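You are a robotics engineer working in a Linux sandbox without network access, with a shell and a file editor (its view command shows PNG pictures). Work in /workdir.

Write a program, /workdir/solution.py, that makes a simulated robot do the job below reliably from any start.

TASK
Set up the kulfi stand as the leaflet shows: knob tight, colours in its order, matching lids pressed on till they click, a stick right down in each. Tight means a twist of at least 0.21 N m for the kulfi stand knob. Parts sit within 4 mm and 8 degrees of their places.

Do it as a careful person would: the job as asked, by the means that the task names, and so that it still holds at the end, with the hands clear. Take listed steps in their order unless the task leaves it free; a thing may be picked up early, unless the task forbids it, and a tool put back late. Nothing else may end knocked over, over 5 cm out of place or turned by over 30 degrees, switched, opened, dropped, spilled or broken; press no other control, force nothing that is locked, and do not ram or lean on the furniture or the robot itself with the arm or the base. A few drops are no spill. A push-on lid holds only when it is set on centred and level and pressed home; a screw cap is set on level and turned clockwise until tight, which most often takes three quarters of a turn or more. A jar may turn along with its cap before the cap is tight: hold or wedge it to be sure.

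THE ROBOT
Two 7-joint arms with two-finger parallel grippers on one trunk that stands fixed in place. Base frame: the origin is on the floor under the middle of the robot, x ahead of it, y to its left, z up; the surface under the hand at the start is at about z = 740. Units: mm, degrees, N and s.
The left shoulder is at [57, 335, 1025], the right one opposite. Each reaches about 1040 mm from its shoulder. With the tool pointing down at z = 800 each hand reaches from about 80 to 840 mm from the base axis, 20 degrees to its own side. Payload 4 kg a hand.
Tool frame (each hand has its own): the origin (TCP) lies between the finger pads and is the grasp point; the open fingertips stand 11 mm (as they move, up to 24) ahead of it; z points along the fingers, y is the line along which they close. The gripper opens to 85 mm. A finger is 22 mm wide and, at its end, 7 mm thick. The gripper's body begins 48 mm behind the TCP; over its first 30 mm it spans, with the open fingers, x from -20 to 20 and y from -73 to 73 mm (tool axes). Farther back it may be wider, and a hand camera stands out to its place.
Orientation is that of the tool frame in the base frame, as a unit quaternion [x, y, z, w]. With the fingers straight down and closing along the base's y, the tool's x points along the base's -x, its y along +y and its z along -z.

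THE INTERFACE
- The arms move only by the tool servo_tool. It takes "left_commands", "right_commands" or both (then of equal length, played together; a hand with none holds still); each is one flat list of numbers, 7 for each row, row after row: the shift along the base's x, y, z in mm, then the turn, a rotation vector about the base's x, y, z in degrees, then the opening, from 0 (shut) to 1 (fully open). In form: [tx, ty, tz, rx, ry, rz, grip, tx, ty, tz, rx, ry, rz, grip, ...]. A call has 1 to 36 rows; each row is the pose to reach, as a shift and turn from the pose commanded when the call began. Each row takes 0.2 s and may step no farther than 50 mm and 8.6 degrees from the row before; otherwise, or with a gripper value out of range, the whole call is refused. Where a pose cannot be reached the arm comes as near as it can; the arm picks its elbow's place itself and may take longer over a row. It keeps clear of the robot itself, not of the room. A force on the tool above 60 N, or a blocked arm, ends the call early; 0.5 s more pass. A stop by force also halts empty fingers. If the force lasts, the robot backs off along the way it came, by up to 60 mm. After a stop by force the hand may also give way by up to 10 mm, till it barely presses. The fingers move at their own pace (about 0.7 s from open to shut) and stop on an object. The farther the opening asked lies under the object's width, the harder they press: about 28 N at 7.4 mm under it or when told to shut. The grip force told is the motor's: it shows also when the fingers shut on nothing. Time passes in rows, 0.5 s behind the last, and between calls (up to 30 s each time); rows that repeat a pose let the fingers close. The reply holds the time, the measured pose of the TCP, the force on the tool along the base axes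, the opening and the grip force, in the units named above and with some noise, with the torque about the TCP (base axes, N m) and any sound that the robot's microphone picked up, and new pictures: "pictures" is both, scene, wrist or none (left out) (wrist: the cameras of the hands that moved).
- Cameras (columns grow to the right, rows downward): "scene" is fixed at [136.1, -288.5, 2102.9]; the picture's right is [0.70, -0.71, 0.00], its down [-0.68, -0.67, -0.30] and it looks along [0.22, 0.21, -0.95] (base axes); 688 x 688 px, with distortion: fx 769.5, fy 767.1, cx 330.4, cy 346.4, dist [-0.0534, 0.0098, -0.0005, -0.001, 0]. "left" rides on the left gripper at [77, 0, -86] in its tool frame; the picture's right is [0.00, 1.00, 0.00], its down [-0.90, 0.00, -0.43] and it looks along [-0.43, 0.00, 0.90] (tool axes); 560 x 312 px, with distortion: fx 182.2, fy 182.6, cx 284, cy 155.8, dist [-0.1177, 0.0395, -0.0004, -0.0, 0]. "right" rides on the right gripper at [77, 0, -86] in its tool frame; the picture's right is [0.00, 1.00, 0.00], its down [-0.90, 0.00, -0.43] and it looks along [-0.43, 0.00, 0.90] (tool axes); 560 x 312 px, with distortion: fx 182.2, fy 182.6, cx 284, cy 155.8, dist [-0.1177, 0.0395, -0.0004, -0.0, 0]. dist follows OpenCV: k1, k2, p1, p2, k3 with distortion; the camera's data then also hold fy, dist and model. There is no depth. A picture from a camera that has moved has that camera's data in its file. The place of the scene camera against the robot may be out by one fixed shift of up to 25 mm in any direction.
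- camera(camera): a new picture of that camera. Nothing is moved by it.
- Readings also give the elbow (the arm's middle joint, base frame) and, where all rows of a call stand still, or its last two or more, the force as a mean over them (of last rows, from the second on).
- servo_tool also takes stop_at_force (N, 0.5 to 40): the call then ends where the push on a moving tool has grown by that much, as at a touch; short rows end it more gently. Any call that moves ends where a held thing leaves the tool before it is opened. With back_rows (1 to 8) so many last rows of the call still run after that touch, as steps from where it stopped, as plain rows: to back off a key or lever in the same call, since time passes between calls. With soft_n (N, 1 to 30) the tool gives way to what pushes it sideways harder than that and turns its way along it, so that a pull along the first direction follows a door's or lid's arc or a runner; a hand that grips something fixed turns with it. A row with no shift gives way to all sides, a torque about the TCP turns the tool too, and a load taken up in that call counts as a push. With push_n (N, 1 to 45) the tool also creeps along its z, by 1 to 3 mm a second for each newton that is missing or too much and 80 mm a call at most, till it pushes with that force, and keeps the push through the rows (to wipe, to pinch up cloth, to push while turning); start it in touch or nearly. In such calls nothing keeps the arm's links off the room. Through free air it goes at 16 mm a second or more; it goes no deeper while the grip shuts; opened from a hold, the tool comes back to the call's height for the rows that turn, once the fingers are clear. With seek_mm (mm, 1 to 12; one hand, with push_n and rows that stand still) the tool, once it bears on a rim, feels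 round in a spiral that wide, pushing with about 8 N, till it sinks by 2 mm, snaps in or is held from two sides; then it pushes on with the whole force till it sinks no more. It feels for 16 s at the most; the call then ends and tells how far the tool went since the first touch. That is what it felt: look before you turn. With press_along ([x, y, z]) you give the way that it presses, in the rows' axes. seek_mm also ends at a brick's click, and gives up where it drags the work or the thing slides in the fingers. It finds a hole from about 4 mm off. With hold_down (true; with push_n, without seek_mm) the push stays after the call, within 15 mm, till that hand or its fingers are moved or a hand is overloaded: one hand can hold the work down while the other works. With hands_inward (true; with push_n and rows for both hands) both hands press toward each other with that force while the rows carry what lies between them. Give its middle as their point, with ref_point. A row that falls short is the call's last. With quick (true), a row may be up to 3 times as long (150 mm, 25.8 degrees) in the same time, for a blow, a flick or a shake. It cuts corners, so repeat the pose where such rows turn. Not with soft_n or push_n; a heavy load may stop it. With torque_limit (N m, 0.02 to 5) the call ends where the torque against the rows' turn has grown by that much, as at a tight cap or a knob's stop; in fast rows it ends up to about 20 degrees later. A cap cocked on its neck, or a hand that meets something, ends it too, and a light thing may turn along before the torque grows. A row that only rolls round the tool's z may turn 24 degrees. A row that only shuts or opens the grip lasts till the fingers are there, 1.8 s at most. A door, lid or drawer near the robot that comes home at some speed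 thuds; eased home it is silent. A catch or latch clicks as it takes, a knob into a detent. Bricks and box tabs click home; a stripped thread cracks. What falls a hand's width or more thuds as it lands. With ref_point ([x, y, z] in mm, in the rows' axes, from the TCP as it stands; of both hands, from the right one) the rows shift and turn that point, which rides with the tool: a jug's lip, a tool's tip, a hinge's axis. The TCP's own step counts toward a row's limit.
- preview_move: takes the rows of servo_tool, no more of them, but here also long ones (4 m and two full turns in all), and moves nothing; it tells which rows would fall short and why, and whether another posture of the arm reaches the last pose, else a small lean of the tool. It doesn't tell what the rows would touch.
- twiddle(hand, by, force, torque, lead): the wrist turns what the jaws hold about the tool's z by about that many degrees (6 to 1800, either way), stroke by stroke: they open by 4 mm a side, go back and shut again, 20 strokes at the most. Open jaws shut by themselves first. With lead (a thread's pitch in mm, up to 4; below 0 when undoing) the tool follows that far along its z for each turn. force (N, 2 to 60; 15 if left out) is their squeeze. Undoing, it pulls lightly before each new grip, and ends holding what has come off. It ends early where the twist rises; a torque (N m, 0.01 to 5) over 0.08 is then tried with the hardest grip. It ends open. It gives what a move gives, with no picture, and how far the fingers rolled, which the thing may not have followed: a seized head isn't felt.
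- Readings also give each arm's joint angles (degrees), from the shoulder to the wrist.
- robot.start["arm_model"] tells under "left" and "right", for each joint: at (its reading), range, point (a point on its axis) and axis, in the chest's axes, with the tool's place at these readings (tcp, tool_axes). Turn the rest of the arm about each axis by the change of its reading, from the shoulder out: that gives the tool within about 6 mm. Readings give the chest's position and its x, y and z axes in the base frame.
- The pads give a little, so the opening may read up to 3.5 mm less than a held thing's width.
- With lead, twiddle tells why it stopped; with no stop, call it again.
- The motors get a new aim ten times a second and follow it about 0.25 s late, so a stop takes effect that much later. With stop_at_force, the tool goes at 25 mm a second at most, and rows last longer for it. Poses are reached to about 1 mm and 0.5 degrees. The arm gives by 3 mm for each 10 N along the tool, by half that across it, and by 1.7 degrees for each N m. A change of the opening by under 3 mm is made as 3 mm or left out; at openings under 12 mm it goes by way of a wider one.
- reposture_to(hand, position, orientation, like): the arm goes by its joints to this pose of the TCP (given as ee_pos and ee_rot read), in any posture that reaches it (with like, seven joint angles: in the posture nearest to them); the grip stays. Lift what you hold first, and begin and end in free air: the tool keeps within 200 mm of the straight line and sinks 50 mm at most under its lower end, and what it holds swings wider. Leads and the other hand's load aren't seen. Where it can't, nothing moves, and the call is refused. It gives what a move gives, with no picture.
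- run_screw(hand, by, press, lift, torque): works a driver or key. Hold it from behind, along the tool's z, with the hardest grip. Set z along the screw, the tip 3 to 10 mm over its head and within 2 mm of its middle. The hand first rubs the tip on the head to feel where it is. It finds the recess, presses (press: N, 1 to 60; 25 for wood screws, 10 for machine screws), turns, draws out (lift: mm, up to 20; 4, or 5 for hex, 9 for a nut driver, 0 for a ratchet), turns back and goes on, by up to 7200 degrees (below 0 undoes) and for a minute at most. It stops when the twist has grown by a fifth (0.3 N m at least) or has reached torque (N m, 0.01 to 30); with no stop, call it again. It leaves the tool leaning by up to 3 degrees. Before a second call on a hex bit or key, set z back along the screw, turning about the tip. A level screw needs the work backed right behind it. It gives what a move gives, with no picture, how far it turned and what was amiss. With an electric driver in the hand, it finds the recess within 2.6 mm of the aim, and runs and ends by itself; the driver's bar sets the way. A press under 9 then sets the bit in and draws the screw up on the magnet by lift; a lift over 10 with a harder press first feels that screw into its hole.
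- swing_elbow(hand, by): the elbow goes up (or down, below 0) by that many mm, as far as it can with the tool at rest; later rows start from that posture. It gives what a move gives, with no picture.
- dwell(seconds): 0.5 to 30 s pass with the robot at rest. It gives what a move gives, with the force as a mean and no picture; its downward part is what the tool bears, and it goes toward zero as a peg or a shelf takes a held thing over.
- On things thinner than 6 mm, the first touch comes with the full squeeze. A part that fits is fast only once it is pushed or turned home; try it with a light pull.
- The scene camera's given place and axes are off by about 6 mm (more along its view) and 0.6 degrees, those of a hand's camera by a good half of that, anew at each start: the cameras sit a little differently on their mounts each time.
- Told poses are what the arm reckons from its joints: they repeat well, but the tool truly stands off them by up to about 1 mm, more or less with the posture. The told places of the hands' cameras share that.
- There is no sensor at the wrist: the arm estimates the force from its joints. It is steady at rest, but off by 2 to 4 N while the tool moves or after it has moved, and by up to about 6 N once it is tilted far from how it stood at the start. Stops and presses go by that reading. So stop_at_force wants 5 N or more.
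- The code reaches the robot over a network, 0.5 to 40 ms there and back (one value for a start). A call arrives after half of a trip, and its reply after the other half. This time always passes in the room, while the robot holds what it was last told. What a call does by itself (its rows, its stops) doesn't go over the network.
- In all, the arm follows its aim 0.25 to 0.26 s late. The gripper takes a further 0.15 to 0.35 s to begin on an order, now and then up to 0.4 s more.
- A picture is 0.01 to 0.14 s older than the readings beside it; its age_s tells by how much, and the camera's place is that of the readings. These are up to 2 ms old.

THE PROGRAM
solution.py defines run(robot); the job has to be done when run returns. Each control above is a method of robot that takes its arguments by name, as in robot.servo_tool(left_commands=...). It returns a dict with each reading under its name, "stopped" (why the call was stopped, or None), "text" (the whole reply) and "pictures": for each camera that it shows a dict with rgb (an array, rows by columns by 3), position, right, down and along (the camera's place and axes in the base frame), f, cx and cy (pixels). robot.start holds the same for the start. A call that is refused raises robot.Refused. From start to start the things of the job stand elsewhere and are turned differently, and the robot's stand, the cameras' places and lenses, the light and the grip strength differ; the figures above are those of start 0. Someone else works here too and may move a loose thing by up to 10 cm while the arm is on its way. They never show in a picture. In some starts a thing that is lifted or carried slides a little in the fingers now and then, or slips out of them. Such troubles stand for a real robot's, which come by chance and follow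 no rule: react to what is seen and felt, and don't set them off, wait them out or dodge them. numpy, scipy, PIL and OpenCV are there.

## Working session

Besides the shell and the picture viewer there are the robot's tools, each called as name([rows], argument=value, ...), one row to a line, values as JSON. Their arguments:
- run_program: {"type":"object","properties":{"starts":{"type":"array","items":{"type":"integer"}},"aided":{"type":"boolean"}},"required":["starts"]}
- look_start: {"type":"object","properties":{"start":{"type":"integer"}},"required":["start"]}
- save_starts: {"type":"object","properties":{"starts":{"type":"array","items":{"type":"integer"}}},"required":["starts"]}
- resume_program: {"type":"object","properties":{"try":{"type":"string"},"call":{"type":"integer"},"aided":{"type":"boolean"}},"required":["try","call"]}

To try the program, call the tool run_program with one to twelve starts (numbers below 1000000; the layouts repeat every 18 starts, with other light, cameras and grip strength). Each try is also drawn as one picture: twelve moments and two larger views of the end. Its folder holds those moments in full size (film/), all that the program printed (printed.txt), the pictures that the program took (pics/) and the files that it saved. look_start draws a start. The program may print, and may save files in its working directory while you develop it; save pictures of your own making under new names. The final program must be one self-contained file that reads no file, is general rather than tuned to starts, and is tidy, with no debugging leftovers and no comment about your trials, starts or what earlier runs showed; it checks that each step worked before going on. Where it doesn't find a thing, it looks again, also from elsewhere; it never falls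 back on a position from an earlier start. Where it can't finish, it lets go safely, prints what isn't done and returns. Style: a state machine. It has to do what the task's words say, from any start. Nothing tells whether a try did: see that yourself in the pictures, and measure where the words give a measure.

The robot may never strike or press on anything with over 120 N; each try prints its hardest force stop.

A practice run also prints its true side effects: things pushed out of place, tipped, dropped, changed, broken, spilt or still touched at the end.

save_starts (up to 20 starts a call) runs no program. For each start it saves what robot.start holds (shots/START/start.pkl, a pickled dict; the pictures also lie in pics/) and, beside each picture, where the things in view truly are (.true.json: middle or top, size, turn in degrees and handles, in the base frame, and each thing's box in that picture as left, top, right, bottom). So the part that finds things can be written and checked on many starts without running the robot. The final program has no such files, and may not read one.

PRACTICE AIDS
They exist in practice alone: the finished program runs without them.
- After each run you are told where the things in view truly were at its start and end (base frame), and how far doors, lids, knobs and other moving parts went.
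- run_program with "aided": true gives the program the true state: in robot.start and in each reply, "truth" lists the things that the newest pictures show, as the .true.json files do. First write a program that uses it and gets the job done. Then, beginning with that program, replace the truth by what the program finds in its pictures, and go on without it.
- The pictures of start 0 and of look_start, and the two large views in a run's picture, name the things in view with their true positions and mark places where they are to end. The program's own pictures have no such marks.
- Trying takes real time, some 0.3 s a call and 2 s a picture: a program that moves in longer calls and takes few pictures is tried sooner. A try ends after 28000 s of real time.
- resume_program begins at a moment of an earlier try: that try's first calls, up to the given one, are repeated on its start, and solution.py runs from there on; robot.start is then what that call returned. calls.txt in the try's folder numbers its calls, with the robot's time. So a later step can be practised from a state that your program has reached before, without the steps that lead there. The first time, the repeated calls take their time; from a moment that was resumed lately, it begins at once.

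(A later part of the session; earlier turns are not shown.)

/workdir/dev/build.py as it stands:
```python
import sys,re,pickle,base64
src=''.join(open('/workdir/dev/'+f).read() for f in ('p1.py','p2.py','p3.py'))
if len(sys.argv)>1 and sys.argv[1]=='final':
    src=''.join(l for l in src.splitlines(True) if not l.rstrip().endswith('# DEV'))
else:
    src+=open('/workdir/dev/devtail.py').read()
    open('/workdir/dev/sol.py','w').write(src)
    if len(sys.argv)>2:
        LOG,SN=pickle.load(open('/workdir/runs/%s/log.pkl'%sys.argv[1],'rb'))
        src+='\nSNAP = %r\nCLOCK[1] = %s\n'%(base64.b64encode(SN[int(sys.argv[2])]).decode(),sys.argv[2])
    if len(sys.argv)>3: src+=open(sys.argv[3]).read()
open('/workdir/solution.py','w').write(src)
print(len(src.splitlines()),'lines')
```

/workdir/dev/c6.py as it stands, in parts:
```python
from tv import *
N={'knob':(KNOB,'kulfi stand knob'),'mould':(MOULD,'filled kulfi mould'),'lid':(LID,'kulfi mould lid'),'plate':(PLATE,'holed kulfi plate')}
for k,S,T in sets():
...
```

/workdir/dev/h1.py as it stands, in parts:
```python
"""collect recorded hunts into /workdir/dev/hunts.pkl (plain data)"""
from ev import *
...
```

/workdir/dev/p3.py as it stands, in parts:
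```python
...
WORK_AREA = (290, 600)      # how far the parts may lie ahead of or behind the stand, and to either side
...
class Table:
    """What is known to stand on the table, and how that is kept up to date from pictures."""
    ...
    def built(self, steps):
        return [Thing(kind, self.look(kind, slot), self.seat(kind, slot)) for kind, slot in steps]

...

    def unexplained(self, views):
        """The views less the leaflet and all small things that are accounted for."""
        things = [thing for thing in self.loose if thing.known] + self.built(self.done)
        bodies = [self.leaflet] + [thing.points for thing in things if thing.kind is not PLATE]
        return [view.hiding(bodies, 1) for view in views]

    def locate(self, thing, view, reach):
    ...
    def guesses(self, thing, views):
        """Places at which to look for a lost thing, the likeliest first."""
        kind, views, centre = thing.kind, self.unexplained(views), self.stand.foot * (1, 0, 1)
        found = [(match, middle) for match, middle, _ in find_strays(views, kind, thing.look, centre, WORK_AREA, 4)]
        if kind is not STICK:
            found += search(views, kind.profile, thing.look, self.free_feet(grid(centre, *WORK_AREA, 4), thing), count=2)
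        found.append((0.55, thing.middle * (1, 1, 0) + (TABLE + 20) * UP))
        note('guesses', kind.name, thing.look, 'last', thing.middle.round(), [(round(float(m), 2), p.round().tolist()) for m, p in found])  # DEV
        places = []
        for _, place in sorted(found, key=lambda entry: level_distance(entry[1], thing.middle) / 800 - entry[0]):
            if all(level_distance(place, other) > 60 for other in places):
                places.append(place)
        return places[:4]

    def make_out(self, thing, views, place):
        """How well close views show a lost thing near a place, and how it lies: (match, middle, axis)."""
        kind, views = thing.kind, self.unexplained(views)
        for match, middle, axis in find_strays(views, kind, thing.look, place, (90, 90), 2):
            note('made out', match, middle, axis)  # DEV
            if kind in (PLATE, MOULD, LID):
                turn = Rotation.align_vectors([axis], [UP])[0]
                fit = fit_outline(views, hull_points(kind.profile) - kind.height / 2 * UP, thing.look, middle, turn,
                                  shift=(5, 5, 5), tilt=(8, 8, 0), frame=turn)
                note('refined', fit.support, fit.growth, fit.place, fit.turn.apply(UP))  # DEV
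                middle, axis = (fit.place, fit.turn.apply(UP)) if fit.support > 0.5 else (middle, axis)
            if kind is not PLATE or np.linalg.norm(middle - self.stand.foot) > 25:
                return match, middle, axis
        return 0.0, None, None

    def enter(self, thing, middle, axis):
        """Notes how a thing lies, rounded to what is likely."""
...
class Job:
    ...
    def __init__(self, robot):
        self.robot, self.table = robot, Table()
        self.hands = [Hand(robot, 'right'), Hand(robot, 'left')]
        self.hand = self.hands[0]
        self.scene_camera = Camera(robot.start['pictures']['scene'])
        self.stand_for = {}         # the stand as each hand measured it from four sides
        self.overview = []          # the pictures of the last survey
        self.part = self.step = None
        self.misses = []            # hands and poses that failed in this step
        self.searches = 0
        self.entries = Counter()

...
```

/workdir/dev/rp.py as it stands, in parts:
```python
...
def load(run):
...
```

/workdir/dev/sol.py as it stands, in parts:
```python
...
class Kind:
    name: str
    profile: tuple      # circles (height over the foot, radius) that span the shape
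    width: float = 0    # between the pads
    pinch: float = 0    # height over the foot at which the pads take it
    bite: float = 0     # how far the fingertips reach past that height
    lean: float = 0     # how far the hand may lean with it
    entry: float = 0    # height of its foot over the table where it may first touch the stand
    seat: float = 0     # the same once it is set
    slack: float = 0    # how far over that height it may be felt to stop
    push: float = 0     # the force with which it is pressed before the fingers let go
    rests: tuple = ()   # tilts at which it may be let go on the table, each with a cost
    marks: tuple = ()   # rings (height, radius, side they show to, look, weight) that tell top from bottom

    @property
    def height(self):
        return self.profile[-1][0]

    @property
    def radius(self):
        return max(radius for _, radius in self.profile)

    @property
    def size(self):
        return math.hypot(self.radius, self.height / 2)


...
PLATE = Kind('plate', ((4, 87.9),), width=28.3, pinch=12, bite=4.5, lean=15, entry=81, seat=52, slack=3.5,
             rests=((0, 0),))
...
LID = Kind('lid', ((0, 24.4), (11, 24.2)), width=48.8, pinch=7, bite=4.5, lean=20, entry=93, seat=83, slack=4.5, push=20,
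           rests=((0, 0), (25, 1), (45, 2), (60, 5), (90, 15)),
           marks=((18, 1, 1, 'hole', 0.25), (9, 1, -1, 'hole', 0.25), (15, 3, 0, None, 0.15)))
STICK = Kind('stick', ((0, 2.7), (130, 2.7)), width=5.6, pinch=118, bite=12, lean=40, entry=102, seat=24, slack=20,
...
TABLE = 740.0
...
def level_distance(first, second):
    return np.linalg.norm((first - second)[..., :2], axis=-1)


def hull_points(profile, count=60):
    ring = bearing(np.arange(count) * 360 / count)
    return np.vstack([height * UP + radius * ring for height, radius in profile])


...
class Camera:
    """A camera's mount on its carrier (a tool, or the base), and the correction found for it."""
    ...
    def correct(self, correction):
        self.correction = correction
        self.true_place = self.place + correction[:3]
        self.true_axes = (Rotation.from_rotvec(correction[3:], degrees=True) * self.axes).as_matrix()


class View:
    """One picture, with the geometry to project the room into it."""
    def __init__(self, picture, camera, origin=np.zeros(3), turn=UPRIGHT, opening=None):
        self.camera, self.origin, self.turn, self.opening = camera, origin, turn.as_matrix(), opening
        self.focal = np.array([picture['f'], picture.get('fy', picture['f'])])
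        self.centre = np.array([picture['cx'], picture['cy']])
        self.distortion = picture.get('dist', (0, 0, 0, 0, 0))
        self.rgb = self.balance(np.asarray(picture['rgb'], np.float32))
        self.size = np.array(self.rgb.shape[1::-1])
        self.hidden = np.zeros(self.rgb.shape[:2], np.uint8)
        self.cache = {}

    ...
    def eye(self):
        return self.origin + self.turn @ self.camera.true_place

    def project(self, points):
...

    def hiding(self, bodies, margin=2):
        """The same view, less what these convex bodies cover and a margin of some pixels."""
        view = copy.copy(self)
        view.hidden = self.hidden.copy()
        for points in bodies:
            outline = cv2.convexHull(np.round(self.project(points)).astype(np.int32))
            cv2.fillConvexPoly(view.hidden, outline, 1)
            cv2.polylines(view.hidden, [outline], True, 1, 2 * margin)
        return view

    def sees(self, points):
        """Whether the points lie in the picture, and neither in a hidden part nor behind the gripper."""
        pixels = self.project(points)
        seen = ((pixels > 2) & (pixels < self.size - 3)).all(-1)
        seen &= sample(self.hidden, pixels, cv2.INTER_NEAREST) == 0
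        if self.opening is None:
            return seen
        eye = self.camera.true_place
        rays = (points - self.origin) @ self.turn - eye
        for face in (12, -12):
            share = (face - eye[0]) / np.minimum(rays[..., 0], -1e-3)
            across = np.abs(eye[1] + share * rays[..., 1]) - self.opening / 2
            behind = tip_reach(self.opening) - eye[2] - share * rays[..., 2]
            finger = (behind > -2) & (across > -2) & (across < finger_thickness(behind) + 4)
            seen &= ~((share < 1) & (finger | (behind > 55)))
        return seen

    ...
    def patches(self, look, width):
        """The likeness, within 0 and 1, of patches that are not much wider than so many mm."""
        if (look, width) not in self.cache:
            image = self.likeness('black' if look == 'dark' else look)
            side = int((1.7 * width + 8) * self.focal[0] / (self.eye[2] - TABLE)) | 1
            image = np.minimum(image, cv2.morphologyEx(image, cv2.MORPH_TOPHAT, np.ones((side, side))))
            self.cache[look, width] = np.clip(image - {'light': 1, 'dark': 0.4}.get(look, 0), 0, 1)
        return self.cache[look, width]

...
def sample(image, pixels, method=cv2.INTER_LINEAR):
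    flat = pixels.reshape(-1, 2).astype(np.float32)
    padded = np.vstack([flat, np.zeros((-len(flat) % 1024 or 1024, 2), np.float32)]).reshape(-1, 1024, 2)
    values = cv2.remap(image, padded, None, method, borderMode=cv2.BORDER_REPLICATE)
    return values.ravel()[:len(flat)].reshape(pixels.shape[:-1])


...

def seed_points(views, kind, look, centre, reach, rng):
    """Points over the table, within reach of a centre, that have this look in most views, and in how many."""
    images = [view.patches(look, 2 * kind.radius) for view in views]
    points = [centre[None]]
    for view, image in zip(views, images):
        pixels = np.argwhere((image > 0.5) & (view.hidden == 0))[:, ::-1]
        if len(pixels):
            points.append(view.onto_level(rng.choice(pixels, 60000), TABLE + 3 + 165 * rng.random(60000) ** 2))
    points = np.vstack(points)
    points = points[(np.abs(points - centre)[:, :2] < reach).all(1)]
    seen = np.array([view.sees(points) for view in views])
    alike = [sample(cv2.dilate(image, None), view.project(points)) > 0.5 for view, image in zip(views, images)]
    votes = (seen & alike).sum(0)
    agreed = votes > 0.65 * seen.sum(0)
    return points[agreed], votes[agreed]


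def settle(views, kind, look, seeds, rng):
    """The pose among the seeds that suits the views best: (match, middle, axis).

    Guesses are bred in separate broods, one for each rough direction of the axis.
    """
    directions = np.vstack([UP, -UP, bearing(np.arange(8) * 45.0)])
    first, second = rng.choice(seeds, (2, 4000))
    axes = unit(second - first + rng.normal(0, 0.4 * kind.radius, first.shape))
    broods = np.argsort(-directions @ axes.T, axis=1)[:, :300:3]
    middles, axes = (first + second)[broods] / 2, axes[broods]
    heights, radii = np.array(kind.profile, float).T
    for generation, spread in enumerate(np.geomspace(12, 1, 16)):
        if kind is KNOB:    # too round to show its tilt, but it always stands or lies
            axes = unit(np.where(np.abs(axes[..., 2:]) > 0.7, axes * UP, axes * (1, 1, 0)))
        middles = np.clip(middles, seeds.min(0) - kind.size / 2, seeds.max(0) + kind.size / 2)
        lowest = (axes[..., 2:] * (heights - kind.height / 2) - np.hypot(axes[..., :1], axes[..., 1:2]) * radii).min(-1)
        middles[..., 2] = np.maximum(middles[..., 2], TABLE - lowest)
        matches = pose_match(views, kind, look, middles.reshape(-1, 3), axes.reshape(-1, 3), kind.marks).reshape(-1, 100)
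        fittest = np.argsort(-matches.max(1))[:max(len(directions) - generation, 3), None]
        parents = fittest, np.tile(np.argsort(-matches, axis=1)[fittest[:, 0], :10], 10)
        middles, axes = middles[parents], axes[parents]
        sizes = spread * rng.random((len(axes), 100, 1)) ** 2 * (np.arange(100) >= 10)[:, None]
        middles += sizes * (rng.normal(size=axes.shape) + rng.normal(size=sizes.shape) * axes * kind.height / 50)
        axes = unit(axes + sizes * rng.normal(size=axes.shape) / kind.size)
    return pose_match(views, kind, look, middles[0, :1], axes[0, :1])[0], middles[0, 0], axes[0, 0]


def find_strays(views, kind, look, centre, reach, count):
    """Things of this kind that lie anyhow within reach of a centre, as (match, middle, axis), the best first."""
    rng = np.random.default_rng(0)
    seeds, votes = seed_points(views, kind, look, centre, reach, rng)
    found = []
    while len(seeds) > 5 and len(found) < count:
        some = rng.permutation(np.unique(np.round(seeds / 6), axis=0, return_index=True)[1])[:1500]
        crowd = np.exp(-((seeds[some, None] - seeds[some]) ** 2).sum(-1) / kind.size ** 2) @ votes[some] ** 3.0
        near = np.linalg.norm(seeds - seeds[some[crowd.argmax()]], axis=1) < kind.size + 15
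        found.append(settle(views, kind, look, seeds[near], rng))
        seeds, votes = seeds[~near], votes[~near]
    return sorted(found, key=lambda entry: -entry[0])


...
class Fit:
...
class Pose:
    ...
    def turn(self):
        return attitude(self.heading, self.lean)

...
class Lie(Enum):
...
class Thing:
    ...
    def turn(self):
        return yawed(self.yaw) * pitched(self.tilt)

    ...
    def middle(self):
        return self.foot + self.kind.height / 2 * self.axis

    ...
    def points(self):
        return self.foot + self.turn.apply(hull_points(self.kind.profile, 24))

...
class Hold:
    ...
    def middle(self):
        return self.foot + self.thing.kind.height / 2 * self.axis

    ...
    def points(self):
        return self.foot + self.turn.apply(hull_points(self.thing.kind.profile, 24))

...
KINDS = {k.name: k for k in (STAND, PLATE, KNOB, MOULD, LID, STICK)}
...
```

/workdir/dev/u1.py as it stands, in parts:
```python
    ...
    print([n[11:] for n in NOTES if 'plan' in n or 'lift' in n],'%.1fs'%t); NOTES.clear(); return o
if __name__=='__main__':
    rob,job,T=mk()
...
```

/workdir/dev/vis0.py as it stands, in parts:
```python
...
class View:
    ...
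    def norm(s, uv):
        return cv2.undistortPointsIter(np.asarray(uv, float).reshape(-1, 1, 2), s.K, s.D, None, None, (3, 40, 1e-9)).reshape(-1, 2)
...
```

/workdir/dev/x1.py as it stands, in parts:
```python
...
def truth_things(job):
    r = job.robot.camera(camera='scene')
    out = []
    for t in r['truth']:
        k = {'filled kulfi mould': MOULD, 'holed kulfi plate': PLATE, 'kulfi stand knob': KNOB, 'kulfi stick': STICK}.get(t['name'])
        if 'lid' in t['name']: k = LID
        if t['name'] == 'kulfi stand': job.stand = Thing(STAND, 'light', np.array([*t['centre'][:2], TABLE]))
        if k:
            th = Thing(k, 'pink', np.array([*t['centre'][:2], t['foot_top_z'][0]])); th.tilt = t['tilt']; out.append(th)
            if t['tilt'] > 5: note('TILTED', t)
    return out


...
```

```bash
cd /workdir/dev; python - <<'E'
def sub(f,old,new,n=1):
    s=open(f).read(); assert s.count(old)>=1,(f,old); assert n is None or s.count(old)==n,(f,old,s.count(old)); open(f,'w').write(s.replace(old,new))
sub('p1.py',"""    marks: tuple = ()   # rings""","""    boss: tuple = ()    # a further circle, which stands out from its top
    marks: tuple = ()   # rings""")
sub('p1.py',"""    @property
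    def size(self):""","""    @property
    def solid(self):
        return self.profile + (self.boss,) * bool(self.boss)

    @property
    def size(self):""")
sub('p1.py',"""           rests=((0, 0), (25, 1), (45, 2), (60, 5), (90, 15)),
""","""           rests=((0, 0), (25, 1), (45, 2), (60, 5), (90, 15)), boss=(18, 6),
""")
sub('p1.py',"self.hidden = np.zeros(self.rgb.shape[:2], np.uint8)","self.hidden = np.zeros(self.rgb.shape[:2], np.float32)     # the height under which each pixel shows nothing")
sub('p1.py','''    def hiding(self, bodies, margin=2):
        """The same view, less what these convex bodies cover and a margin of some pixels."""
        view = copy.copy(self)
        view.hidden = self.hidden.copy()
        for points in bodies:
            outline = cv2.convexHull(np.round(self.project(points)).astype(np.int32))
            cv2.fillConvexPoly(view.hidden, outline, 1)
            cv2.polylines(view.hidden, [outline], True, 1, 2 * margin)
        return view
''','''    def hiding(self, bodies, margin=2, wholly=True):
        """The same view, less what these convex bodies cover, or only that of it which lies under their tops."""
        view, cover = copy.copy(self), np.zeros_like(self.hidden)
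        for points in sorted(bodies, key=lambda points: points[:, 2].max()):
            outline = cv2.convexHull(np.round(self.project(points)).astype(np.int32))
            top = self.eye[2] if wholly else points[:, 2].max() - 2
            cv2.fillConvexPoly(cover, outline, top)
            cv2.polylines(cover, [outline], True, top, 2 * margin)
        view.hidden = np.maximum(self.hidden, cover)
        return view
''')
sub('p1.py',"seen &= sample(self.hidden, pixels, cv2.INTER_NEAREST) == 0","seen &= sample(self.hidden, pixels, cv2.INTER_NEAREST) < points[..., 2]")
sub('p1.py',"side = int((1.7 * width + 8) * self.focal[0] / (self.eye[2] - TABLE)) | 1","side = int((1.5 * width + 8) * self.focal[0] / max(self.eye[2] - TABLE - 80, 80)) | 1")
sub('p1.py','''def seed_points(views, kind, look, centre, reach, rng):''','''def support(points, posts, reach):
    """At each point, the highest top within reach among upright posts (x, y, radius, top)."""
    tops = np.full(points.shape[:-1], TABLE)
    for post in posts:
        tops[(level_distance(points, post[:3]) < post[2] + reach) & (tops < post[3])] = post[3]
    return tops


def seed_points(views, kind, look, centre, reach, rng):''')
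sub('p1.py',"(image > 0.5) & (view.hidden == 0)","(image > 0.5) & (view.hidden < view.eye[2] - 1)")
sub('p1.py','def settle(views, kind, look, seeds, rng):','def settle(views, kind, look, seeds, posts, rng):')
sub('p1.py',"""    heights, radii = np.array(kind.profile, float).T
    for generation""","""    heights, radii = np.array(kind.solid, float).T
    posts = posts[level_distance(posts[:, :3], seeds[0]) < posts[:, 2] + 4 * kind.size + 30]
    for generation""")
sub('p1.py',"""        middles[..., 2] = np.maximum(middles[..., 2], TABLE - lowest)
""","""        middles[..., 2] = np.clip(middles[..., 2], TABLE - lowest, support(middles, posts, kind.size / 2) + 3 - lowest)
""")
sub('p1.py','''def find_strays(views, kind, look, centre, reach, count):
    """Things of this kind that lie anyhow within reach of a centre, as (match, middle, axis), the best first."""
    rng = np.random.default_rng(0)
    seeds, votes = seed_points(views, kind, look, centre, reach, rng)
''','''def find_strays(views, kind, look, centre, reach, posts, count):
    """Things that lie anyhow near a centre, on the table or on posts, as (match, middle, axis), the best first."""
    rng = np.random.default_rng(0)
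    seeds, votes = seed_points(views, kind, look, centre, reach, rng)
    borne = seeds[:, 2] < support(seeds, posts, kind.size) + 2 * kind.size
    seeds, votes = seeds[borne], votes[borne]
''')
sub('p1.py',"settle(views, kind, look, seeds[near], rng)","settle(views, kind, look, seeds[near], posts, rng)")
sub('p2.py',"return self.foot + self.turn.apply(hull_points(self.kind.profile, 24))","return self.foot + self.turn.apply(hull_points(self.kind.solid, 24))")
sub('p2.py',"hull_points(self.thing.kind.profile, 24))","hull_points(self.thing.kind.solid, 24))")
sub('p3.py','''    def unexplained(self, views):
        """The views less the leaflet and all small things that are accounted for."""
        things = [thing for thing in self.loose if thing.known] + self.built(self.done)
        bodies = [self.leaflet] + [thing.points for thing in things if thing.kind is not PLATE]
        return [view.hiding(bodies, 1) for view in views]
''','''    def unexplained(self, views, look):
        """The views less the leaflet, the known things that have this look, and what the others stand in front of."""
        things = [thing for thing in self.loose if thing.known] + self.built(self.done) + [self.stand] * (look != 'light')
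        alike = [thing.points for thing in things if thing.look == look or (look, thing.look) == ('cane', 'yellow')]
        return [view.hiding([thing.points for thing in things], 1, wholly=False).hiding(alike + [self.leaflet], 1)
                for view in views]
''')
sub('p3.py',"self.unexplained(views), self.stand.foot * (1, 0, 1)","self.unexplained(views, thing.look), self.stand.foot * (1, 0, 1)")
sub('p3.py',"""        found = [(match, middle) for match, middle, _ in find_strays(views, kind, thing.look, centre, WORK_AREA, 4)]""",
"""        found = [entry[:2] for entry in find_strays(views, kind, thing.look, centre, WORK_AREA, self.posts(), 4)]""")
sub('p3.py',"kind, views = thing.kind, self.unexplained(views)\n","kind, views = thing.kind, self.unexplained(views, thing.look)\n")
sub('p3.py',"find_strays(views, kind, thing.look, place, (90, 90), 2)","find_strays(views, kind, thing.look, place, (90, 90), self.posts(), 2)")
E
python build.py
cat > h2.py <<'E'
"""offline test of the stray finder"""
import sys,pickle,time
import sol as S
from sol import *
def cam(c):
    x=Camera.__new__(Camera); x.place,x.axes=c[0],Rotation.from_quat(c[1]); x.correct(c[2]); return x
def table(c):
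    T=Table(); th=lambda x:Thing(KINDS[x[0]],x[1],x[2],x[3],x[4],Lie[x[5]])
    T.stand=th(c['stand']); T.rack=Fit(c['rack'][0],Rotation.from_quat(c['rack'][1]),1,0); T.leaflet=c['leaflet']; T.order=c['order']
    T.loose=[th(x) for x in c['loose']]; T.done={(KINDS[a],b) for a,b in c['done']}; return T
def view(c,raw):
    h,p,st=raw; p=dict(p); p['rgb']=cv2.imread(p['rgb'])[...,::-1]
    return View(p,cam(c['cams'][h])) if st is None else View(p,cam(c['cams'][h]),st[0],Rotation.from_quat(st[1]),st[2])
def aim(c,raw):
    h,p,st=raw; return st[0]+Rotation.from_quat(st[1]).apply(np.array([-0.07,0,1])*250+c['cams'][h][0])
CASES=pickle.load(open('/workdir/dev/hunts.pkl','rb'))
def test(c,only=None):
    T=table(c); ov=[view(c,r) for r in c['overview']]; out=[]
    for t in c['things']:
        lost=[x for x in T.loose if x.lie is Lie.LOST and (x.kind.name,x.look)==(t['kind'],t['look'])]
        if not lost: continue
        thing=min(lost,key=lambda x:np.linalg.norm(x.middle-t['last'])); t0=time.time()
        G=T.guesses(thing,ov); best=(0,None,None); res=[]
        for raws in t['looks']:
            place=aim(c,raws[0]); place[2]=760; vs=[view(c,r) for r in raws]
            got=T.make_out(thing,vs,place); res.append(round(float(got[0]),2)); best=max(best,got,key=lambda e:e[0])
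        txt='%s #%d %s %s '%(c['run'][2:].replace('_start','/'),c['k'],t['kind'],t['look'][:4])+str(res)
        if best[0]>0.35:
            raw=best[1][2]; T.enter(thing,*best[1:])
            tr=[x for x in t.get('truth',[]) if t['kind'] in x[0].replace('mould lid','lid').replace('stand knob','knob') and np.linalg.norm(x[1]-thing.middle)<25]
            txt+=' %s z%.0f tilt %.0f guess %s'%(thing.middle.round(),raw,thing.tilt,[k for k,g in enumerate(G) if level_distance(g,thing.middle)<40])+(' TRUE d %s tilt %s'%((thing.middle-tr[0][1]).round(),tr[0][2]) if tr else '')
        out.append(txt+' %.0fs'%(time.time()-t0))
    return out
if __name__=='__main__':
    from multiprocessing import Pool
    seen=set(); sel=[]
    for c in CASES:
        key=(c['run'],tuple((t['kind'],t['look'],tuple((t['last']/15).round())) for t in c['things']))
        if key in seen or not any(t['kind'] in sys.argv[1] for t in c['things']): continue
        seen.add(key); sel.append(c)
    with Pool(2) as p:
        for o in p.imap(test,sel):
            for l in o: print(l,flush=True)
E
OMP_NUM_THREADS=1 timeout 570 python h2.py knob,plate
```

```text
1964 lines
1/23 #50 plate ligh [0.88] [569. 346. 742.] z745 tilt 0 guess [0] TRUE d [ 1. -1. -6.] tilt 0 5s
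2/33 #54 plate ligh [0.26, 0.26, 0.69, 0.11, 0.02] [518.  40. 758.] z758 tilt 0 guess [1] TRUE d [-0. -0. -2.] tilt 0 8s
2/33 #147 plate ligh [0.88] [611. 360. 742.] z746 tilt 0 guess [0] TRUE d [ 1. -0. -6.] tilt 0 5s
2/36 #72 knob dark [0.57] [496. -33. 799.] z799 tilt 0 guess [0] TRUE d [ 1. -1. -7.] tilt 4 4s
2/36 #109 knob dark [0.66] [596. 276. 756.] z756 tilt 90 guess [0] TRUE d [ 0. -1.  1.] tilt 89 4s
2/36 #147 knob dark [0.55] [640. 219. 753.] z753 tilt 0 guess [0] TRUE d [-0. -0.  0.] tilt 0 4s
2/37 #72 plate ligh [0.9] [677. 299. 742.] z743 tilt 0 guess [0] TRUE d [-1.  0. -6.] tilt 0 5s
2/37 #133 knob dark [0.37, 0.24, 0.25, 0.32] [542.  56. 795.] z795 tilt 90 guess [0] TRUE d [  6.   6. -14.] tilt 0 7s
2/37 #249 knob dark [0.28, 0.42, 0.26, 0.21] [519. 215. 756.] z756 tilt 90 guess [] 7s
2/37 #312 lid yell [0.97] [ 448. -268.  746.] z747 tilt 0 guess [0] TRUE d [ 0.  0. -4.] tilt 0 3s
2/37 #312 knob dark [0.35, 0.25, 0.0, 0.0] 7s
2/37 #384 knob dark [0.3, 0.22, 0.25, 0.29] 7s
2/37 #502 knob dark [0.41, 0.32, 0.14, 0.24] [ 459. -682.  756.] z756 tilt 90 guess [] 8s
2/37 #566 knob dark [0.38, 0.3, 0.23, 0.12] [ 528. -682.  756.] z756 tilt 90 guess [] 8s
2/37 #627 knob dark [0.34, 0.27, 0.0, 0.23] 8s
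2/37 #684 knob dark [0.23, 0.32, 0.25, 0.17] 8s
2/37 #769 knob dark [0.38, 0.35, 0.29, 0.18] [ 349. -469.  756.] z756 tilt 90 guess [] 8s
2/39 #93 lid yell [0.8] [ 426. -262.  746.] z747 tilt 0 guess [0] 3s
2/39 #93 knob dark [0.14, 0.36, 0.32, 0.3] [ 183. -232.  756.] z757 tilt 90 guess [] 8s
2/39 #192 lid yell [0.94] [ 427. -262.  746.] z747 tilt 0 guess [0] 4s
2/39 #192 knob dark [0.34, 0.31, 0.34, 0.37] [256. 142. 753.] z753 tilt 0 guess [1] 8s
2/39 #333 lid yell [0.94] [ 427. -262.  746.] z746 tilt 0 guess [0] 4s
2/39 #333 knob dark [0.28, 0.3, 0.3, 0.33] 7s
2/39 #483 lid yell [0.97] [ 427. -262.  746.] z746 tilt 0 guess [0] 3s
2/39 #483 knob dark [0.33, 0.35, 0.27, 0.23] 7s
2/39 #560 lid yell [0.94] [ 427. -262.  746.] z747 tilt 0 guess [0] 3s
2/39 #560 knob dark [0.33, 0.33, 0.32, 0.18] 7s
2/40 #52 plate ligh [0.9] [557. 260. 742.] z747 tilt 0 guess [0] TRUE d [ 0. -0. -6.] tilt 0 5s
```

```bash
cd /workdir/dev; ls; wc -l p1.py p2.py p3.py devtail.py; cat build.py; ls ../runs | tail -30
```

```text
base.py
build.py
c1.py
c2.py
c3.py
c4.py
c5.py
c6.py
cal1.py
cases.pkl
data.py
devtail.py
e1.py
e2.py
e3.py
e4.py
e5.py
e6.py
e7.py
e8.py
ev.py
ev2.py
ev3.py
fixL6.npy
fixR6.npy
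h1.py
h2.py
held.py
hunts.pkl
lg.py
m1.py
m2.py
mont.py
old
p1.py
p2.py
p3.py
rp.py
sol.py
t1.py
t19.py
t2.py
t20.py
t21.py
t22.py
t23.py
t24.py
t25.py
tv.py
u1.py
v19.py
vis0.py
x1.py
x2.py
x3.py
x4.py
   623 p1.py
   375 p2.py
   869 p3.py
    97 devtail.py
  1964 total
import sys,re,pickle,base64
src=''.join(open('/workdir/dev/'+f).read() for f in ('p1.py','p2.py','p3.py'))
if len(sys.argv)>1 and sys.argv[1]=='final':
    src=''.join(l for l in src.splitlines(True) if not l.rstrip().endswith('# DEV'))
else:
    src+=open('/workdir/dev/devtail.py').read()
    open('/workdir/dev/sol.py','w').write(src)
    if len(sys.argv)>2:
        LOG,SN=pickle.load(open('/workdir/runs/%s/log.pkl'%sys.argv[1],'rb'))
        src+='\nSNAP = %r\nCLOCK[1] = %s\n'%(base64.b64encode(SN[int(sys.argv[2])]).decode(),sys.argv[2])
    if len(sys.argv)>3: src+=open(sys.argv[3]).read()
open('/workdir/solution.py','w').write(src)
print(len(src.splitlines()),'lines')
020_start20
020_start21
020_start22
020_start23
020_start24
020_start25
020_start26
020_start27
020_start28
020_start29
021_start18
021_start20
021_start21
021_start22
021_start23
021_start24
021_start25
021_start26
021_start27
021_start28
022_start31
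022_start32
022_start33
022_start34
022_start35
022_start36
022_start37
022_start38
022_start39
022_start40
```

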